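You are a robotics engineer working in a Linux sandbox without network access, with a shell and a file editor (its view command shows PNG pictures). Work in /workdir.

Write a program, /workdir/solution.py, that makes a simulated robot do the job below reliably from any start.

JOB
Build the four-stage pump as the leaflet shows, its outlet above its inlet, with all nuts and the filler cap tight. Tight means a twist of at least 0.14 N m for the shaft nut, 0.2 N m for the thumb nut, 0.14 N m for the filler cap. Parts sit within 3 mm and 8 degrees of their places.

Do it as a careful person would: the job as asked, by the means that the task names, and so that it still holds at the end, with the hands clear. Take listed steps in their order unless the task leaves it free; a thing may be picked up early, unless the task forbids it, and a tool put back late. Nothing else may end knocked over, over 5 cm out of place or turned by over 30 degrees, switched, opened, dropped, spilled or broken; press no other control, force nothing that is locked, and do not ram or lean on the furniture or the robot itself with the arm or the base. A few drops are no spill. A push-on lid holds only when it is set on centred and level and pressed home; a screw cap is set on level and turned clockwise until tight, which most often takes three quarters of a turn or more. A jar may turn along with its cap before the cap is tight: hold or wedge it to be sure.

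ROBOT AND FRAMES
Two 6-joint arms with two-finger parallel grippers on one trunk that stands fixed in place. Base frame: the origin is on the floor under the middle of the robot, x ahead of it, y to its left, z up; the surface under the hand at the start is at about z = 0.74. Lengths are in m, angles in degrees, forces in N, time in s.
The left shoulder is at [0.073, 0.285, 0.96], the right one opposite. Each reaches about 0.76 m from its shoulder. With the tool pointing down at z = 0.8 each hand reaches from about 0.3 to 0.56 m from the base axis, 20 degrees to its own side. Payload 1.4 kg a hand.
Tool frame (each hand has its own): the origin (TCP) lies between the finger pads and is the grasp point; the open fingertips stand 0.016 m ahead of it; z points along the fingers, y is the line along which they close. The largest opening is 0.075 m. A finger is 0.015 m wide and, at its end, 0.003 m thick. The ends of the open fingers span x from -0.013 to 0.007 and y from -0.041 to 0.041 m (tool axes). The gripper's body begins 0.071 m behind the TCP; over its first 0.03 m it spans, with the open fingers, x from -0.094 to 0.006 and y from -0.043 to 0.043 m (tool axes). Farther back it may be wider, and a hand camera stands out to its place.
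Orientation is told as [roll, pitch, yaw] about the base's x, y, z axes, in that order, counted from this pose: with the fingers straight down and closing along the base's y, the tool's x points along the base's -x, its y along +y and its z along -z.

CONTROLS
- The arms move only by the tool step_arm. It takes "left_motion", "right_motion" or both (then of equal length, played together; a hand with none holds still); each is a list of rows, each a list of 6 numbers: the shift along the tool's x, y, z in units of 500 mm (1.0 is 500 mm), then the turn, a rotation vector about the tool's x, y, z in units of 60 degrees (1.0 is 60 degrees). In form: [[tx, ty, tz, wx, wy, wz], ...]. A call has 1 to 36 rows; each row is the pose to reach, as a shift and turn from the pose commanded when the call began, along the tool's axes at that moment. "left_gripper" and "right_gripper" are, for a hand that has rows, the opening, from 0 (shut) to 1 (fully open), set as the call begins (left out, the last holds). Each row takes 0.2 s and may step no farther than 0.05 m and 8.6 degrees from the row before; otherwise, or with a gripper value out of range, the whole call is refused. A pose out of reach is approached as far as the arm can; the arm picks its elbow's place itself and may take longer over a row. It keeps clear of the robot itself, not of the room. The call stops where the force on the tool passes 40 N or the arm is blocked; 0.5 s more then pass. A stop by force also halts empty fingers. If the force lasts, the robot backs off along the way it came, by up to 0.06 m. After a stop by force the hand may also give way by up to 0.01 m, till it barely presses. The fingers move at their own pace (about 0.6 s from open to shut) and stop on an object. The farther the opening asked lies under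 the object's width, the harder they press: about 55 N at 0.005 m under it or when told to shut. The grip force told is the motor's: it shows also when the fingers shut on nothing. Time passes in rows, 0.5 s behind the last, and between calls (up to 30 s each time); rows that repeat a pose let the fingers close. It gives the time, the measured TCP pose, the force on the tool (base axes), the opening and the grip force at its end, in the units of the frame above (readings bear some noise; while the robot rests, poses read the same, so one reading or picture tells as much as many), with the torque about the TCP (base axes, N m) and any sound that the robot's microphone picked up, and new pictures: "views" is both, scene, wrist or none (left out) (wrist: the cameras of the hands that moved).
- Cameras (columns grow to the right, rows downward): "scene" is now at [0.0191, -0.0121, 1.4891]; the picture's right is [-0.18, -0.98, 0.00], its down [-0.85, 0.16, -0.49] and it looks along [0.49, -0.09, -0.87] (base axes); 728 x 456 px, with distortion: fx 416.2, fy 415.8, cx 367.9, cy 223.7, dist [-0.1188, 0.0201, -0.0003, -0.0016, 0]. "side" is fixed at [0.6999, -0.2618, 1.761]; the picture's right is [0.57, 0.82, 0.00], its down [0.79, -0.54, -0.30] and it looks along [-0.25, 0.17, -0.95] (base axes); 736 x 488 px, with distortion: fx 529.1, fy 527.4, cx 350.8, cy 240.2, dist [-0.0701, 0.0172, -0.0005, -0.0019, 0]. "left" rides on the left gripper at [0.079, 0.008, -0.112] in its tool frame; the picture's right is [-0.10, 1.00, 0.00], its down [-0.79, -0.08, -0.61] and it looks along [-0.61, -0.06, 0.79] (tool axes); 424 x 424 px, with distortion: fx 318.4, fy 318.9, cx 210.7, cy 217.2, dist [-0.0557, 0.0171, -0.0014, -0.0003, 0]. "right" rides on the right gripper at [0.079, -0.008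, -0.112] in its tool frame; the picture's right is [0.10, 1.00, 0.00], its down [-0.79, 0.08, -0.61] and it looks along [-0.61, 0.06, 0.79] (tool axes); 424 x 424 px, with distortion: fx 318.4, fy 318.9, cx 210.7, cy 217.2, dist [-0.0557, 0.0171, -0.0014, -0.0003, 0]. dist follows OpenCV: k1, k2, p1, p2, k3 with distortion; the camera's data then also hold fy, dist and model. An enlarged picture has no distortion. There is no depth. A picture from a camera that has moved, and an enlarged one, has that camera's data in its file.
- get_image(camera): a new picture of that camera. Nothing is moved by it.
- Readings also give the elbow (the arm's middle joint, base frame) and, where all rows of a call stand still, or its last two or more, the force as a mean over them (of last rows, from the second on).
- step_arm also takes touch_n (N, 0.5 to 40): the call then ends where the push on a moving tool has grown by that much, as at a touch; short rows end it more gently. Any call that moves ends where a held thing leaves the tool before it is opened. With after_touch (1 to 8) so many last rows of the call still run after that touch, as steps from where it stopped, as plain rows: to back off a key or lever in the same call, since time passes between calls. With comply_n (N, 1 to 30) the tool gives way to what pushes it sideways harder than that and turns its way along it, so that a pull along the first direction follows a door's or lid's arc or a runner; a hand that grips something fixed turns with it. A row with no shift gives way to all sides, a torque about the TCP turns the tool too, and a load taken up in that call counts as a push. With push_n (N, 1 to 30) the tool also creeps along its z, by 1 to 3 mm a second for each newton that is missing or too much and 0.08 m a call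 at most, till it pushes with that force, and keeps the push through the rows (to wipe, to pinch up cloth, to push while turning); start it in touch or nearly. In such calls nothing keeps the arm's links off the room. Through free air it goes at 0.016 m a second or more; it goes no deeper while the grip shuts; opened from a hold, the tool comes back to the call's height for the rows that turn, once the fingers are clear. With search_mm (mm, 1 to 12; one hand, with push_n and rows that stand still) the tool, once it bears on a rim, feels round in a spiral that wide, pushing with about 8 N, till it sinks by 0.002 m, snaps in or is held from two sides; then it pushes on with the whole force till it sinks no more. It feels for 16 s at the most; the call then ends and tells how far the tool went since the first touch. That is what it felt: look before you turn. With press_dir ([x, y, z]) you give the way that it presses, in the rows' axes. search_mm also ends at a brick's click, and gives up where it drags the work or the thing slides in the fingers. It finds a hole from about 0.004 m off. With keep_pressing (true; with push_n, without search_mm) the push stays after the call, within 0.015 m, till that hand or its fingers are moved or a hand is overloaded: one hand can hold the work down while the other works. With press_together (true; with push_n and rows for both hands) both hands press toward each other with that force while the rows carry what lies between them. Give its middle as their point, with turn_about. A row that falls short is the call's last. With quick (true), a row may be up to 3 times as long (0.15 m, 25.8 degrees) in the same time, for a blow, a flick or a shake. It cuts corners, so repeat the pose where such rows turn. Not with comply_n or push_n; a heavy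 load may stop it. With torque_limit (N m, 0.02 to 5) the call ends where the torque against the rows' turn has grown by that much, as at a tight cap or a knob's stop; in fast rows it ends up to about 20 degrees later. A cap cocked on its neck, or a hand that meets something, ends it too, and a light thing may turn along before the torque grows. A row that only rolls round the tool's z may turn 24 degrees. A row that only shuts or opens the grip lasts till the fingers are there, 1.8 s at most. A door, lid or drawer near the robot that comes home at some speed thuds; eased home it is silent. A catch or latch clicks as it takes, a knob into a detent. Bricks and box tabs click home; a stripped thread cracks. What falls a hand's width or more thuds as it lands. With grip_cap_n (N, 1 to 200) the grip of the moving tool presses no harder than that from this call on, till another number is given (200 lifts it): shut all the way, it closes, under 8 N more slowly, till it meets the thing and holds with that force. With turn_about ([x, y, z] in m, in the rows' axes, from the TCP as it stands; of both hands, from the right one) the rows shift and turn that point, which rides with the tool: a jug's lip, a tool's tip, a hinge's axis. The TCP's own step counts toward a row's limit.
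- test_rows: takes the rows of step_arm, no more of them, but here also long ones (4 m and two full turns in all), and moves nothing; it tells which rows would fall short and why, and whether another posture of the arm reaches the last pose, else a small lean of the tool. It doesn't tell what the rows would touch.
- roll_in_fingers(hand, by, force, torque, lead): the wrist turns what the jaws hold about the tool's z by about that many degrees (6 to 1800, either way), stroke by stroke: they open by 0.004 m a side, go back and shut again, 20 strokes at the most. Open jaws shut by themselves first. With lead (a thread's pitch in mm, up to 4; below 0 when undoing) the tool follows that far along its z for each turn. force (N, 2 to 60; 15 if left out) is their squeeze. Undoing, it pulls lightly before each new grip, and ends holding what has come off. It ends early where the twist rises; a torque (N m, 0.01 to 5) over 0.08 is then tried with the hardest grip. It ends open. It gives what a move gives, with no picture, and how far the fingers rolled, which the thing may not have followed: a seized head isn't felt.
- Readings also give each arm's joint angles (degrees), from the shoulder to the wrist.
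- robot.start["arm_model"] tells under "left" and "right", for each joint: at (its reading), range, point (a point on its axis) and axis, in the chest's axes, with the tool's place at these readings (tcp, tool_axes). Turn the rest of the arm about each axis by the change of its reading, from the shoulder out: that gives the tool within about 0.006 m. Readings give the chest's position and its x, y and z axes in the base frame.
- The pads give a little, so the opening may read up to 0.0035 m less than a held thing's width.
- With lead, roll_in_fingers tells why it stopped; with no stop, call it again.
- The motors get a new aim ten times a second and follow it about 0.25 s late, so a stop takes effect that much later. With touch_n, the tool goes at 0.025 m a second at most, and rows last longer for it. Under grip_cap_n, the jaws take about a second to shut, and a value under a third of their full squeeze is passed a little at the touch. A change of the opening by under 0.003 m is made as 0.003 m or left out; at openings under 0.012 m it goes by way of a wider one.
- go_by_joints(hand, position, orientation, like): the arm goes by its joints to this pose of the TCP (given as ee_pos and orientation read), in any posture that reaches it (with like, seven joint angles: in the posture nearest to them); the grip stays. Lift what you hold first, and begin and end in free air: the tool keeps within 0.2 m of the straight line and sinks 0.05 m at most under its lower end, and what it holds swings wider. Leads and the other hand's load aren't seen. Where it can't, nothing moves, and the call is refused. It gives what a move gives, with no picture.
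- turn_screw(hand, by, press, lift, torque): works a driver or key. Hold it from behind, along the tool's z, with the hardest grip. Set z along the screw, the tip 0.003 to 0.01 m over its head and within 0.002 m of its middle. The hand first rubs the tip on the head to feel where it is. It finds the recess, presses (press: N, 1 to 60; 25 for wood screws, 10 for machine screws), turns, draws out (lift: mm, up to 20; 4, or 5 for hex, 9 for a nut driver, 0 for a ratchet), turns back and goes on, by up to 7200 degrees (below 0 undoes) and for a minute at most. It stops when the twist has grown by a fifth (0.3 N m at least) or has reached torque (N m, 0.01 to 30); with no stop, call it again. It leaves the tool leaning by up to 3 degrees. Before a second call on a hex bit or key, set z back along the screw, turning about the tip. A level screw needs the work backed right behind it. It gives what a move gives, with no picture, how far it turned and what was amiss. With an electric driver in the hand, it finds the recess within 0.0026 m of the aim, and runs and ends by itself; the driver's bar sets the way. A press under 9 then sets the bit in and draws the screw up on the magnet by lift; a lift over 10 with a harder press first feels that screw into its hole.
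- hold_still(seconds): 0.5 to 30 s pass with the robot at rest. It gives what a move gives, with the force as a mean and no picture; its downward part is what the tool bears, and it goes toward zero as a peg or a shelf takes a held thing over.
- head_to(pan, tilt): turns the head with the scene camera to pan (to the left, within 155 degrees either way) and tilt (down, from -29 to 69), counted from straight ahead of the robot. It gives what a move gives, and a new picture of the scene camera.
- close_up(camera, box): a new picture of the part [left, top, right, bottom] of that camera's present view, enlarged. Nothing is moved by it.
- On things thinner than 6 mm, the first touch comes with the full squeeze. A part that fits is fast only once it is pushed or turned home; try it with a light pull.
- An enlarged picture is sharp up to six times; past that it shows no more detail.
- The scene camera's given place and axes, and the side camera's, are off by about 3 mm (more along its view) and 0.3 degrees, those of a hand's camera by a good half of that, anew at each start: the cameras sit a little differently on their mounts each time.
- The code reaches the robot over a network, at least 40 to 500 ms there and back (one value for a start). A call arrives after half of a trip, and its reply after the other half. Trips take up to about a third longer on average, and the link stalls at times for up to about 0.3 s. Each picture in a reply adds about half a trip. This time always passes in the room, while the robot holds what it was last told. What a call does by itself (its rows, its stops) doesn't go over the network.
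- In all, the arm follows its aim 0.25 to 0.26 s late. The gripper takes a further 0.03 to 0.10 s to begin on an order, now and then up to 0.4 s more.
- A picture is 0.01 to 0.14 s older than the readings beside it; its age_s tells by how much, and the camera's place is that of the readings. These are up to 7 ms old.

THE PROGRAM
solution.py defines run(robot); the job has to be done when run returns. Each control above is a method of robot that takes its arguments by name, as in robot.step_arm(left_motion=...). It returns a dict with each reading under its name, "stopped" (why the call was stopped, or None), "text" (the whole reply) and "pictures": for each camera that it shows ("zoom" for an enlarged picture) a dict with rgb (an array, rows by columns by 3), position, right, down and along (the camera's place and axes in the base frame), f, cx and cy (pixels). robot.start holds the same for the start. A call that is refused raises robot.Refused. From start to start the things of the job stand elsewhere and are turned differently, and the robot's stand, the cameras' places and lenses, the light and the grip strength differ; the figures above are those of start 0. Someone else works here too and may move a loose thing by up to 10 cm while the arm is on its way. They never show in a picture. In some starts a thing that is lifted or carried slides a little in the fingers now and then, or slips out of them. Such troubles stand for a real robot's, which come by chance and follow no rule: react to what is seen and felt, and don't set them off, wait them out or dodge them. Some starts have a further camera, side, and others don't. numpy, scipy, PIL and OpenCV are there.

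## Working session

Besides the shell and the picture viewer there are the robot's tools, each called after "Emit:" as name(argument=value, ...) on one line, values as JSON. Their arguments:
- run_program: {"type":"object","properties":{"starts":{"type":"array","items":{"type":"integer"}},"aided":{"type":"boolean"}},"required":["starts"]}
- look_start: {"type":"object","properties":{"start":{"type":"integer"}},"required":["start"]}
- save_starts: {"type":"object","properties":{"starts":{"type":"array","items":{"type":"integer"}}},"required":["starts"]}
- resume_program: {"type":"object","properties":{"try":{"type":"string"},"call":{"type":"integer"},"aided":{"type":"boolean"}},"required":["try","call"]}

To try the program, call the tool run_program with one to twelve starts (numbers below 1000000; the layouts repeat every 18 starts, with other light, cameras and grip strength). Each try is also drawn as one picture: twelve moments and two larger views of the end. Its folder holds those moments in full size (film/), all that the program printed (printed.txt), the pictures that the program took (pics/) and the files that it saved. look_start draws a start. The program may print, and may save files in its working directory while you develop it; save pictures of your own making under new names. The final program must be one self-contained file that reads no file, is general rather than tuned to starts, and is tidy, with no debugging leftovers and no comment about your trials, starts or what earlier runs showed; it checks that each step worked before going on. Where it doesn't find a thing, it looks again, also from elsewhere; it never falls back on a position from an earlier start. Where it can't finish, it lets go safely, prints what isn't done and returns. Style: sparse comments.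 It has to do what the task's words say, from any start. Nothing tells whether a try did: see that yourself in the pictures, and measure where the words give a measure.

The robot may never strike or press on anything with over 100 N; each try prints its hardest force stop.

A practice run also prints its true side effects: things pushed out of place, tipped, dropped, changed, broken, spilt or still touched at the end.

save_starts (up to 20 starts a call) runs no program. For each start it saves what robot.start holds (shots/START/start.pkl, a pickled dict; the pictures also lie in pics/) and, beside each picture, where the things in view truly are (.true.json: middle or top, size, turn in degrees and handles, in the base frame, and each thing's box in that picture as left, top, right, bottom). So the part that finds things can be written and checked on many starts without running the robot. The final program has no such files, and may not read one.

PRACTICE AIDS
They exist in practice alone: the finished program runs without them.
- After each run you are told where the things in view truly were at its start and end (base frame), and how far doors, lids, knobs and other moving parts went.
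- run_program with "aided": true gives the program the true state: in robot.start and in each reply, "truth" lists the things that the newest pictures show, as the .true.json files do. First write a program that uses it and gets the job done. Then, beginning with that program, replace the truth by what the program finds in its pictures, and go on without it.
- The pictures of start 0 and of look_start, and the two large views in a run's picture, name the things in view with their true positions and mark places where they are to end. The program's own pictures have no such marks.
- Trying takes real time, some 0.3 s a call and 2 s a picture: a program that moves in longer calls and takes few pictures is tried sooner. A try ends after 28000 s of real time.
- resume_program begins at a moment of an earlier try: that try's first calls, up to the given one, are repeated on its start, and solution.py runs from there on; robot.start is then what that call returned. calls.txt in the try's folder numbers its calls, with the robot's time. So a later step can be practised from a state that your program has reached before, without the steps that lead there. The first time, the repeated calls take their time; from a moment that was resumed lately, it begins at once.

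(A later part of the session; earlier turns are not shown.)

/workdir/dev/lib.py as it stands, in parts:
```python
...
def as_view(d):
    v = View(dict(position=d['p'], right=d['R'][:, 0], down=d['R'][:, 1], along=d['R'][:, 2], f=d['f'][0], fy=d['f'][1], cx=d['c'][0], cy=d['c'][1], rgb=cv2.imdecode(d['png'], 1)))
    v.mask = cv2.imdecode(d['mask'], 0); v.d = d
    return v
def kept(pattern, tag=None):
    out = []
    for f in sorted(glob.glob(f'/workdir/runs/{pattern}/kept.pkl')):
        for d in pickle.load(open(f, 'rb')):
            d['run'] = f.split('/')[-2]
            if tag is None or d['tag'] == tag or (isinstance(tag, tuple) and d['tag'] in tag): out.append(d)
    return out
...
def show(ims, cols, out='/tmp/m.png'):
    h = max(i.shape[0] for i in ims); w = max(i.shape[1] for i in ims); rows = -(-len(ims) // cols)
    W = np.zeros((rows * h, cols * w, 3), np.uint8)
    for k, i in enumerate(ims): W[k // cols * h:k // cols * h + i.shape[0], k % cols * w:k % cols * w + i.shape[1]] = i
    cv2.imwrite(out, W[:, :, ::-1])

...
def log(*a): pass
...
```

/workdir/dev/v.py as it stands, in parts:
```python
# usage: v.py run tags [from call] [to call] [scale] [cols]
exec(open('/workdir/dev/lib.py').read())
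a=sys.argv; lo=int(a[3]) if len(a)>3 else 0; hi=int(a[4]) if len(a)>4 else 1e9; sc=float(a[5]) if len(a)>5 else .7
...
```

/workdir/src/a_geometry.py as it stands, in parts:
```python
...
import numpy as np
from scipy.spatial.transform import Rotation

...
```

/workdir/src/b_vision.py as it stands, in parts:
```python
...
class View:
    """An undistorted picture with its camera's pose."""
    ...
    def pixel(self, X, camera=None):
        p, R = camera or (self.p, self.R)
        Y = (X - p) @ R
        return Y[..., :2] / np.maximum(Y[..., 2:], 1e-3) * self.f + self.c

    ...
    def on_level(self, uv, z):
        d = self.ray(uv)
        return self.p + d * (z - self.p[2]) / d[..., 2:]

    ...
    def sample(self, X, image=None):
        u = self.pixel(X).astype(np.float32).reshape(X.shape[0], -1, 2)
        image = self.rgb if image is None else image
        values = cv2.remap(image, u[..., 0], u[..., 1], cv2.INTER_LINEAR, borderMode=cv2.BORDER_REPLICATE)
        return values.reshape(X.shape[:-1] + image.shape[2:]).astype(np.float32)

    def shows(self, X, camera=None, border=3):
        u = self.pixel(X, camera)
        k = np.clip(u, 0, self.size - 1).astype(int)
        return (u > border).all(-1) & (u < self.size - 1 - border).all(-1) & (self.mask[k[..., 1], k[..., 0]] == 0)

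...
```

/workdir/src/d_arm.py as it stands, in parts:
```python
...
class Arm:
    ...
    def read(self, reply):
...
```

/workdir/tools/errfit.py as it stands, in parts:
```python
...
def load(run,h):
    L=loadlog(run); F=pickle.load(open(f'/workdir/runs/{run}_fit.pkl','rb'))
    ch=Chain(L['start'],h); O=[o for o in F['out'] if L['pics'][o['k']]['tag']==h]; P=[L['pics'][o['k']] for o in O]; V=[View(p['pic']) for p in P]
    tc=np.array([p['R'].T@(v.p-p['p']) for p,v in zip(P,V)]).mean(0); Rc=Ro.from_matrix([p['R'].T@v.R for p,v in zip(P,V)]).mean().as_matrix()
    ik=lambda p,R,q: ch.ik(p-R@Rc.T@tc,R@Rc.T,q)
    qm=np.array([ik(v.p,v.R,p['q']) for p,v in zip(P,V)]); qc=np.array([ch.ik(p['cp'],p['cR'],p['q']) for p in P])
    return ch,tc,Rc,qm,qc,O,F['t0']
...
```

Emit:
run_program(starts=[20,39,67,88,107], aided=true)

```text
start 20: the program ran to its end; ended at 14 s after 15 calls; force stops 0; side effects: none; picture: runs/025_start20/film.png
truly, at the start (base frame, m): shaft seal middle [0.392, -0.102, 0.749], turned -97.0 degrees; impeller middle [0.528, -0.309, 0.746], turned 138.0 degrees; shaft sleeve middle [0.386, -0.154, 0.75], turned -97.0 degrees; diffuser middle [0.607, 0.069, 0.754], turned 36.0 degrees; impeller middle [0.58, -0.104, 0.746], turned -177.0 degrees; shaft sleeve middle [0.38, -0.207, 0.75], turned -97.0 degrees; diffuser middle [0.521, 0.368, 0.754], turned -73.0 degrees; impeller middle [0.326, 0.048, 0.746], turned -7.0 degrees; shaft sleeve middle [0.373, -0.26, 0.75], turned -97.0 degrees; diffuser middle [0.749, 0.331, 0.754], turned -72.0 degrees; impeller middle [0.523, -0.233, 0.746], turned 87.0 degrees; diffuser middle [0.592, 0.19, 0.754], turned 82.0 degrees; outlet head middle [0.376, 0.231, 0.76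], turned 143.0 degrees; rod collar middle [0.338, -0.095, 0.748], turned -97.0 degrees; rod collar middle [0.331, -0.148, 0.748], turned -97.0 degrees; shaft nut middle [0.367, -0.312, 0.751], turned -97.0 degrees
truly, at the end (base frame, m): shaft seal middle [0.392, -0.102, 0.749], turned -97.0 degrees; impeller middle [0.528, -0.309, 0.746], turned 138.0 degrees; shaft sleeve middle [0.386, -0.154, 0.75], turned -97.0 degrees; diffuser middle [0.607, 0.069, 0.754], turned 36.0 degrees; impeller middle [0.58, -0.104, 0.746], turned -177.0 degrees; shaft sleeve middle [0.38, -0.207, 0.75], turned -97.0 degrees; diffuser middle [0.521, 0.368, 0.754], turned -73.0 degrees; impeller middle [0.326, 0.048, 0.746], turned -7.0 degrees; shaft sleeve middle [0.373, -0.26, 0.75], turned -97.0 degrees; diffuser middle [0.749, 0.331, 0.754], turned -72.0 degrees; impeller middle [0.523, -0.233, 0.746], turned 87.0 degrees; diffuser middle [0.592, 0.19, 0.754], turned 82.0 degrees; outlet head middle [0.376, 0.231, 0.76], turned 143.0 degrees; rod collar middle [0.338, -0.095, 0.748], turned -97.0 degrees; rod collar middle [0.331, -0.148, 0.748], turned -97.0 degrees; shaft nut middle [0.367, -0.312, 0.751], turned -97.0 degrees
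calls 15 real 9 cpu 1

start 39: the program ran to its end; ended at 6 s after 15 calls; force stops 0; side effects: none; picture: runs/025_start39/film.png
truly, at the start (base frame, m): shaft seal middle [0.391, -0.051, 0.749], turned -88.0 degrees; impeller middle [0.344, 0.05, 0.746], turned 39.0 degrees; shaft sleeve middle [0.393, -0.104, 0.75], turned -88.0 degrees; diffuser middle [0.598, 0.103, 0.754], turned -172.0 degrees; impeller middle [0.517, -0.332, 0.746], turned 83.0 degrees; shaft sleeve middle [0.395, -0.157, 0.75], turned -88.0 degrees; diffuser middle [0.504, 0.48, 0.754], turned 64.0 degrees; impeller middle [0.602, 0.018, 0.746], turned 15.0 degrees; shaft sleeve middle [0.397, -0.21, 0.75], turned -88.0 degrees; diffuser middle [0.376, 0.144, 0.754], turned 119.0 degrees; impeller middle [0.638, -0.124, 0.746], turned 85.0 degrees; diffuser middle [0.458, 0.289, 0.754], turned -51.0 degrees; outlet head middle [0.312, 0.368, 0.76], turned 147.0 degrees; rod collar middle [0.336, -0.053, 0.748], turned -88.0 degrees; rod collar middle [0.338, -0.106, 0.748], turned -88.0 degrees; shaft nut middle [0.398, -0.263, 0.751], turned -88.0 degrees
truly, at the end (base frame, m): shaft seal middle [0.391, -0.051, 0.749], turned -88.0 degrees; impeller middle [0.344, 0.05, 0.746], turned 39.0 degrees; shaft sleeve middle [0.393, -0.104, 0.75], turned -88.0 degrees; diffuser middle [0.598, 0.103, 0.754], turned -172.0 degrees; impeller middle [0.517, -0.332, 0.746], turned 83.0 degrees; shaft sleeve middle [0.395, -0.157, 0.75], turned -88.0 degrees; diffuser middle [0.504, 0.48, 0.754], turned 64.0 degrees; impeller middle [0.602, 0.018, 0.746], turned 15.0 degrees; shaft sleeve middle [0.397, -0.21, 0.75], turned -88.0 degrees; diffuser middle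 [0.376, 0.144, 0.754], turned 119.0 degrees; impeller middle [0.638, -0.124, 0.746], turned 85.0 degrees; diffuser middle [0.458, 0.289, 0.754], turned -51.0 degrees; outlet head middle [0.312, 0.368, 0.76], turned 147.0 degrees; rod collar middle [0.336, -0.053, 0.748], turned -88.0 degrees; rod collar middle [0.338, -0.106, 0.748], turned -88.0 degrees; shaft nut middle [0.398, -0.263, 0.751], turned -88.0 degrees
calls 15 real 8 cpu 1

start 67: the program ran to its end; ended at 8 s after 15 calls; force stops 0; side effects: none; picture: runs/025_start67/film.png
truly, at the start (base frame, m): shaft seal middle [0.4, -0.1, 0.749], turned -90.0 degrees; impeller middle [0.658, -0.14, 0.746], turned 11.0 degrees; shaft sleeve middle [0.4, -0.153, 0.75], turned -90.0 degrees; diffuser middle [0.626, 0.016, 0.754], turned 141.0 degrees; impeller middle [0.495, -0.329, 0.746], turned 16.0 degrees; shaft sleeve middle [0.399, -0.206, 0.75], turned -90.0 degrees; diffuser middle [0.6, 0.294, 0.754], turned -113.0 degrees; impeller middle [0.5, -0.105, 0.746], turned -148.0 degrees; shaft sleeve middle [0.399, -0.259, 0.75], turned -90.0 degrees; diffuser middle [0.5, 0.426, 0.754], turned 152.0 degrees; impeller middle [0.559, -0.411, 0.746], turned -104.0 degrees; diffuser middle [0.322, 0.068, 0.754], turned 44.0 degrees; outlet head middle [0.406, 0.253, 0.76], turned -110.0 degrees; rod collar middle [0.345, -0.1, 0.748], turned -90.0 degrees; rod collar middle [0.345, -0.153, 0.748], turned -90.0 degrees; shaft nut middle [0.398, -0.312, 0.751], turned -90.0 degrees
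truly, at the end (base frame, m): shaft seal middle [0.4, -0.1, 0.749], turned -90.0 degrees; impeller middle [0.658, -0.14, 0.746], turned 11.0 degrees; shaft sleeve middle [0.4, -0.153, 0.75], turned -90.0 degrees; diffuser middle [0.626, 0.016, 0.754], turned 141.0 degrees; impeller middle [0.495, -0.329, 0.746], turned 16.0 degrees; shaft sleeve middle [0.399, -0.206, 0.75], turned -90.0 degrees; diffuser middle [0.6, 0.294, 0.754], turned -113.0 degrees; impeller middle [0.5, -0.105, 0.746], turned -148.0 degrees; shaft sleeve middle [0.399, -0.259, 0.75], turned -90.0 degrees; diffuser middle [0.5, 0.426, 0.754], turned 152.0 degrees; impeller middle [0.559, -0.411, 0.746], turned -104.0 degrees; diffuser middle [0.322, 0.068, 0.754], turned 44.0 degrees; outlet head middle [0.406, 0.253, 0.76], turned -110.0 degrees; rod collar middle [0.345, -0.1, 0.748], turned -90.0 degrees; rod collar middle [0.345, -0.153, 0.748], turned -90.0 degrees; shaft nut middle [0.398, -0.312, 0.751], turned -90.0 degrees
calls 15 real 8 cpu 1

start 88: the program ran to its end; ended at 9 s after 15 calls; force stops 0; side effects: none; picture: runs/025_start88/film.png
truly, at the start (base frame, m): shaft seal middle [0.382, -0.031, 0.749], turned -81.0 degrees; impeller middle [0.607, -0.016, 0.746], turned 177.0 degrees; shaft sleeve middle [0.39, -0.083, 0.75], turned -81.0 degrees; diffuser middle [0.35, 0.255, 0.754], turned -178.0 degrees; impeller middle [0.659, -0.195, 0.746], turned 52.0 degrees; shaft sleeve middle [0.398, -0.135, 0.75], turned -81.0 degrees; diffuser middle [0.316, 0.096, 0.754], turned -150.0 degrees; impeller middle [0.558, -0.18, 0.746], turned 73.0 degrees; shaft sleeve middle [0.406, -0.188, 0.75], turned -81.0 degrees; diffuser middle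 [0.596, 0.14, 0.754], turned 77.0 degrees; impeller middle [0.619, -0.109, 0.746], turned 93.0 degrees; diffuser middle [0.58, 0.47, 0.754], turned 68.0 degrees; outlet head middle [0.414, 0.38, 0.76], turned 152.0 degrees; rod collar middle [0.327, -0.039, 0.748], turned -81.0 degrees; rod collar middle [0.335, -0.091, 0.748], turned -81.0 degrees; shaft nut middle [0.414, -0.24, 0.751], turned -81.0 degrees
truly, at the end (base frame, m): shaft seal middle [0.382, -0.031, 0.749], turned -81.0 degrees; impeller middle [0.607, -0.016, 0.746], turned 177.0 degrees; shaft sleeve middle [0.39, -0.083, 0.75], turned -81.0 degrees; diffuser middle [0.35, 0.255, 0.754], turned -178.0 degrees; impeller middle [0.659, -0.195, 0.746], turned 52.0 degrees; shaft sleeve middle [0.398, -0.135, 0.75], turned -81.0 degrees; diffuser middle [0.316, 0.096, 0.754], turned -150.0 degrees; impeller middle [0.558, -0.18, 0.746], turned 73.0 degrees; shaft sleeve middle [0.406, -0.188, 0.75], turned -81.0 degrees; diffuser middle [0.596, 0.14, 0.754], turned 77.0 degrees; impeller middle [0.619, -0.109, 0.746], turned 93.0 degrees; diffuser middle [0.58, 0.47, 0.754], turned 68.0 degrees; outlet head middle [0.414, 0.38, 0.76], turned 152.0 degrees; rod collar middle [0.327, -0.039, 0.748], turned -81.0 degrees; rod collar middle [0.335, -0.091, 0.748], turned -81.0 degrees; shaft nut middle [0.414, -0.24, 0.751], turned -81.0 degrees
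calls 15 real 8 cpu 1

start 107: the program ran to its end; ended at 7 s after 15 calls; force stops 0; side effects: none; picture: runs/025_start107/film.png
truly, at the start (base frame, m): shaft seal middle [0.493, -0.044, 0.749], turned -97.0 degrees; impeller middle [0.686, 0.242, 0.746], turned 64.0 degrees; shaft sleeve middle [0.487, -0.096, 0.75], turned -97.0 degrees; diffuser middle [0.568, 0.287, 0.754], turned -155.0 degrees; impeller middle [0.623, -0.256, 0.746], turned -103.0 degrees; shaft sleeve middle [0.481, -0.149, 0.75], turned -97.0 degrees; diffuser middle [0.457, 0.368, 0.754], turned 43.0 degrees; impeller middle [0.611, -0.135, 0.746], turned 1.0 degrees; shaft sleeve middle [0.475, -0.202, 0.75], turned -97.0 degrees; diffuser middle [0.585, 0.414, 0.754], turned -35.0 degrees; impeller middle [0.757, -0.169, 0.746], turned 155.0 degrees; diffuser middle [0.653, -0.042, 0.754], turned -178.0 degrees; outlet head middle [0.416, 0.101, 0.76], turned -31.0 degrees; rod collar middle [0.439, -0.037, 0.748], turned -97.0 degrees; rod collar middle [0.433, -0.09, 0.748], turned -97.0 degrees; shaft nut middle [0.468, -0.254, 0.751], turned -97.0 degrees
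truly, at the end (base frame, m): shaft seal middle [0.493, -0.044, 0.749], turned -97.0 degrees; impeller middle [0.686, 0.242, 0.746], turned 64.0 degrees; shaft sleeve middle [0.487, -0.096, 0.75], turned -97.0 degrees; diffuser middle [0.568, 0.287, 0.754], turned -155.0 degrees; impeller middle [0.623, -0.256, 0.746], turned -103.0 degrees; shaft sleeve middle [0.481, -0.149, 0.75], turned -97.0 degrees; diffuser middle [0.457, 0.368, 0.754], turned 43.0 degrees; impeller middle [0.611, -0.135, 0.746], turned 1.0 degrees; shaft sleeve middle [0.475, -0.202, 0.75], turned -97.0 degrees; diffuser middle [0.585, 0.414, 0.754], turned -35.0 degrees; impeller middle [0.757, -0.169, 0.746], turned 155.0 degrees; diffuser middle [0.653, -0.042, 0.754], turned -178.0 degrees; outlet head middle [0.416, 0.101, 0.76], turned -31.0 degrees; rod collar middle [0.439, -0.037, 0.748], turned -97.0 degrees; rod collar middle [0.433, -0.09, 0.748], turned -97.0 degrees; shaft nut middle [0.468, -0.254, 0.751], turned -97.0 degrees
calls 15 real 8 cpu 1
```

```bash
cd /workdir; cat > src/g_survey.py <<'E'


# ---------------------------------------------------------------- surveying the table

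CELL = 0.002

# Colour of a part's top against the table's: log brightness, redness and blueness; the ring where it is read.
LOOKS = {}


def largest(mask):
    """Cells (row, column) of the largest patch of a mask."""
    _, labels, stats, _ = cv2.connectedComponentsWithStats(mask.astype(np.uint8))
    return np.argwhere(labels == 1 + np.argmax(stats[1:, 4])) if len(stats) > 1 else np.zeros((0, 2), int)


def disc(radius):
    return cv2.getStructuringElement(cv2.MORPH_ELLIPSE, (2 * radius + 1,) * 2)


def tint(rgb):
    r, g, b = np.moveaxis(np.log(rgb + 8.0), -1, 0)
    return np.stack([g, r - g, b - g], -1)


class Chart:
    """A picture laid flat on the table, in colours relative to the table's."""

    ORIGIN = np.array([0.2, -0.7])
    SHAPE = (340, 720)

    def __init__(self, view, level):
        self.view, self.level = view, level
        points = self.place(np.stack(np.indices(self.SHAPE), -1))
        self.valid = view.shows(points)
        colours = tint(view.sample(points))
        self.table = np.median(colours[self.valid & (np.abs(points[..., 0] - 0.5) < 0.22)], axis=0)
        self.colours = colours - self.table
        self.light, self.red, self.blue = np.moveaxis(self.colours, -1, 0)

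    def place(self, cells):
        xy = self.ORIGIN + np.asarray(cells) * CELL
        return np.concatenate([xy, np.full(xy.shape[:-1] + (1,), self.level)], -1)

    def hull(self, cells, grow=0):
        mask = np.zeros(self.SHAPE, np.uint8)
        if len(cells) > 2:
            cv2.fillConvexPoly(mask, cv2.convexHull(np.round(cells[:, ::-1]).astype(np.int32)), 1)
        return (cv2.dilate(mask, disc(grow)) if grow > 0 else cv2.erode(mask, disc(-grow))) > 0

    def shade(self, points, grow=1):
        """The cells that a convex thing hides."""
        return self.hull((self.view.on_level(self.view.pixel(points), self.level)[:, :2] - self.ORIGIN) / CELL, grow)

    def green(self):
        return self.valid & (self.red < -0.6)

    def tray(self):
        return largest(self.valid & (self.blue - self.red > 0.8) & (self.blue > 0.45) & (self.light > -0.9))

    def leaflet(self):
        white = self.valid & (self.light > 0.1) & (self.blue > 0.1) & (self.red > -0.25)
        cells = largest(cv2.morphologyEx(white.astype(np.uint8), cv2.MORPH_CLOSE, disc(2)) * (np.indices(self.SHAPE)[0] > 220))
        return cells if len(cells) > 1500 else cells[:0]

    def things(self, hidden):
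        """The cells that show the table or the tray's floor, and those among them that something covers."""
        plain = self.valid & (np.abs(self.light) < 0.35) & (np.abs(self.red) < 0.08) & (np.abs(self.blue) < 0.12)
        plain = cv2.morphologyEx(plain.astype(np.uint8), cv2.MORPH_OPEN, disc(4)) > 0
        tray = self.tray()
        floor = self.hull(tray, -4)
        table = self.hull(largest(plain), -3) & ~self.hull(tray, 3) & ~self.hull(self.leaflet(), 6)
        covered = np.zeros(self.SHAPE, bool)
        for region, ground in ((table, plain), (floor, floor & (self.blue - self.red > 0.8))):
            weight = (region & ground).astype(np.float32)[..., None]
            smooth = cv2.GaussianBlur(np.dstack([self.colours * weight, weight]), (0, 0), 12)
            odd = np.linalg.norm((self.colours - smooth[..., :3] / (smooth[..., 3:] + 1e-4)) * [1, 1.5, 1.5], axis=-1)
            covered |= region & (odd > (0.16 if region is table else 0.3))
        seen = (table | floor) & self.valid & ~hidden
        covered = cv2.morphologyEx((covered & seen).astype(np.uint8), cv2.MORPH_CLOSE, disc(2))
        return seen, ndimage.binary_fill_holes(covered)
E
sed -i 's/^from scipy.spatial.transform import Rotation/from scipy import ndimage\nfrom scipy.spatial.transform import Rotation/' src/a_geometry.py
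cat > /tmp/a.py <<'E'
exec(open('/workdir/dev/lib.py').read())
def scenes():
    for f in sorted(glob.glob('/workdir/runs/004_start*/pics/003_scene.png')):
        d=json.load(open(f.replace('.png','.json'))); d['rgb']=cv2.imread(f)[:,:,::-1]; yield int(f.split('start')[1].split('/')[0]),View(d)
    for d in kept('025*','scene'): yield int(d['run'].split('start')[1]),as_view(d)
ims=[]
for n,v in scenes():
    t0=time.time(); c=Chart(v,.74); seen,cov=c.things(np.zeros(c.SHAPE,bool))
    im=v.sample(c.place(np.stack(np.indices(c.SHAPE),-1))); im[~seen]*=.4; im[cov&~(cv2.erode(cov.astype(np.uint8),disc(1))>0)]=(255,0,255)
    print(n,c.table,len(c.tray()),len(c.leaflet()),time.time()-t0); ims.append(im[::-1,::-1].astype(np.uint8))
show([ims[k] for k in (0,1,3,6,10,12,14,16)],2)
E
python3 /tmp/a.py
```

```text
0 [ 5.0938  0.024  -0.1014] 310 0 0.15983104705810547
10 [ 5.1358  0.073  -0.2141] 72 8442 0.13049674034118652
11 [ 5.1533  0.0838 -0.1736] 28 8165 0.12896466255187988
12 [ 5.204   0.0057 -0.1266] 104 0 0.13425326347351074
14 [ 5.2204  0.0842 -0.2029] 38 9322 0.12850570678710938
15 [ 5.1475  0.0645 -0.1561] 53 12108 0.130157470703125
17 [ 5.2781 -0.0232 -0.0907] 15 0 0.1287543773651123
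4 [ 5.1299  0.0295 -0.1335] 103 0 0.13669490814208984
5 [ 5.0876  0.0694 -0.1752] 127 0 0.13229703903198242
7 [ 5.2883  0.0424 -0.142 ] 122 18741 0.13280081748962402
8 [ 5.3799  0.0827 -0.1457] 29 9365 0.13278746604919434
9 [ 5.0999  0.0274 -0.1436] 399 0 0.1279585361480713
107 [ 5.2832  0.0186 -0.1215] 12 2691 0.1305999755859375
20 [ 5.2149  0.0543 -0.1435] 64 2927 0.13938260078430176
39 [ 5.0626  0.0434 -0.1427] 25 0 0.1311180591583252
67 [ 5.3132  0.0392 -0.1823] 46 12571 0.13068079948425293
88 [ 5.4806  0.0547 -0.1711] 1 0 0.13121438026428223
```

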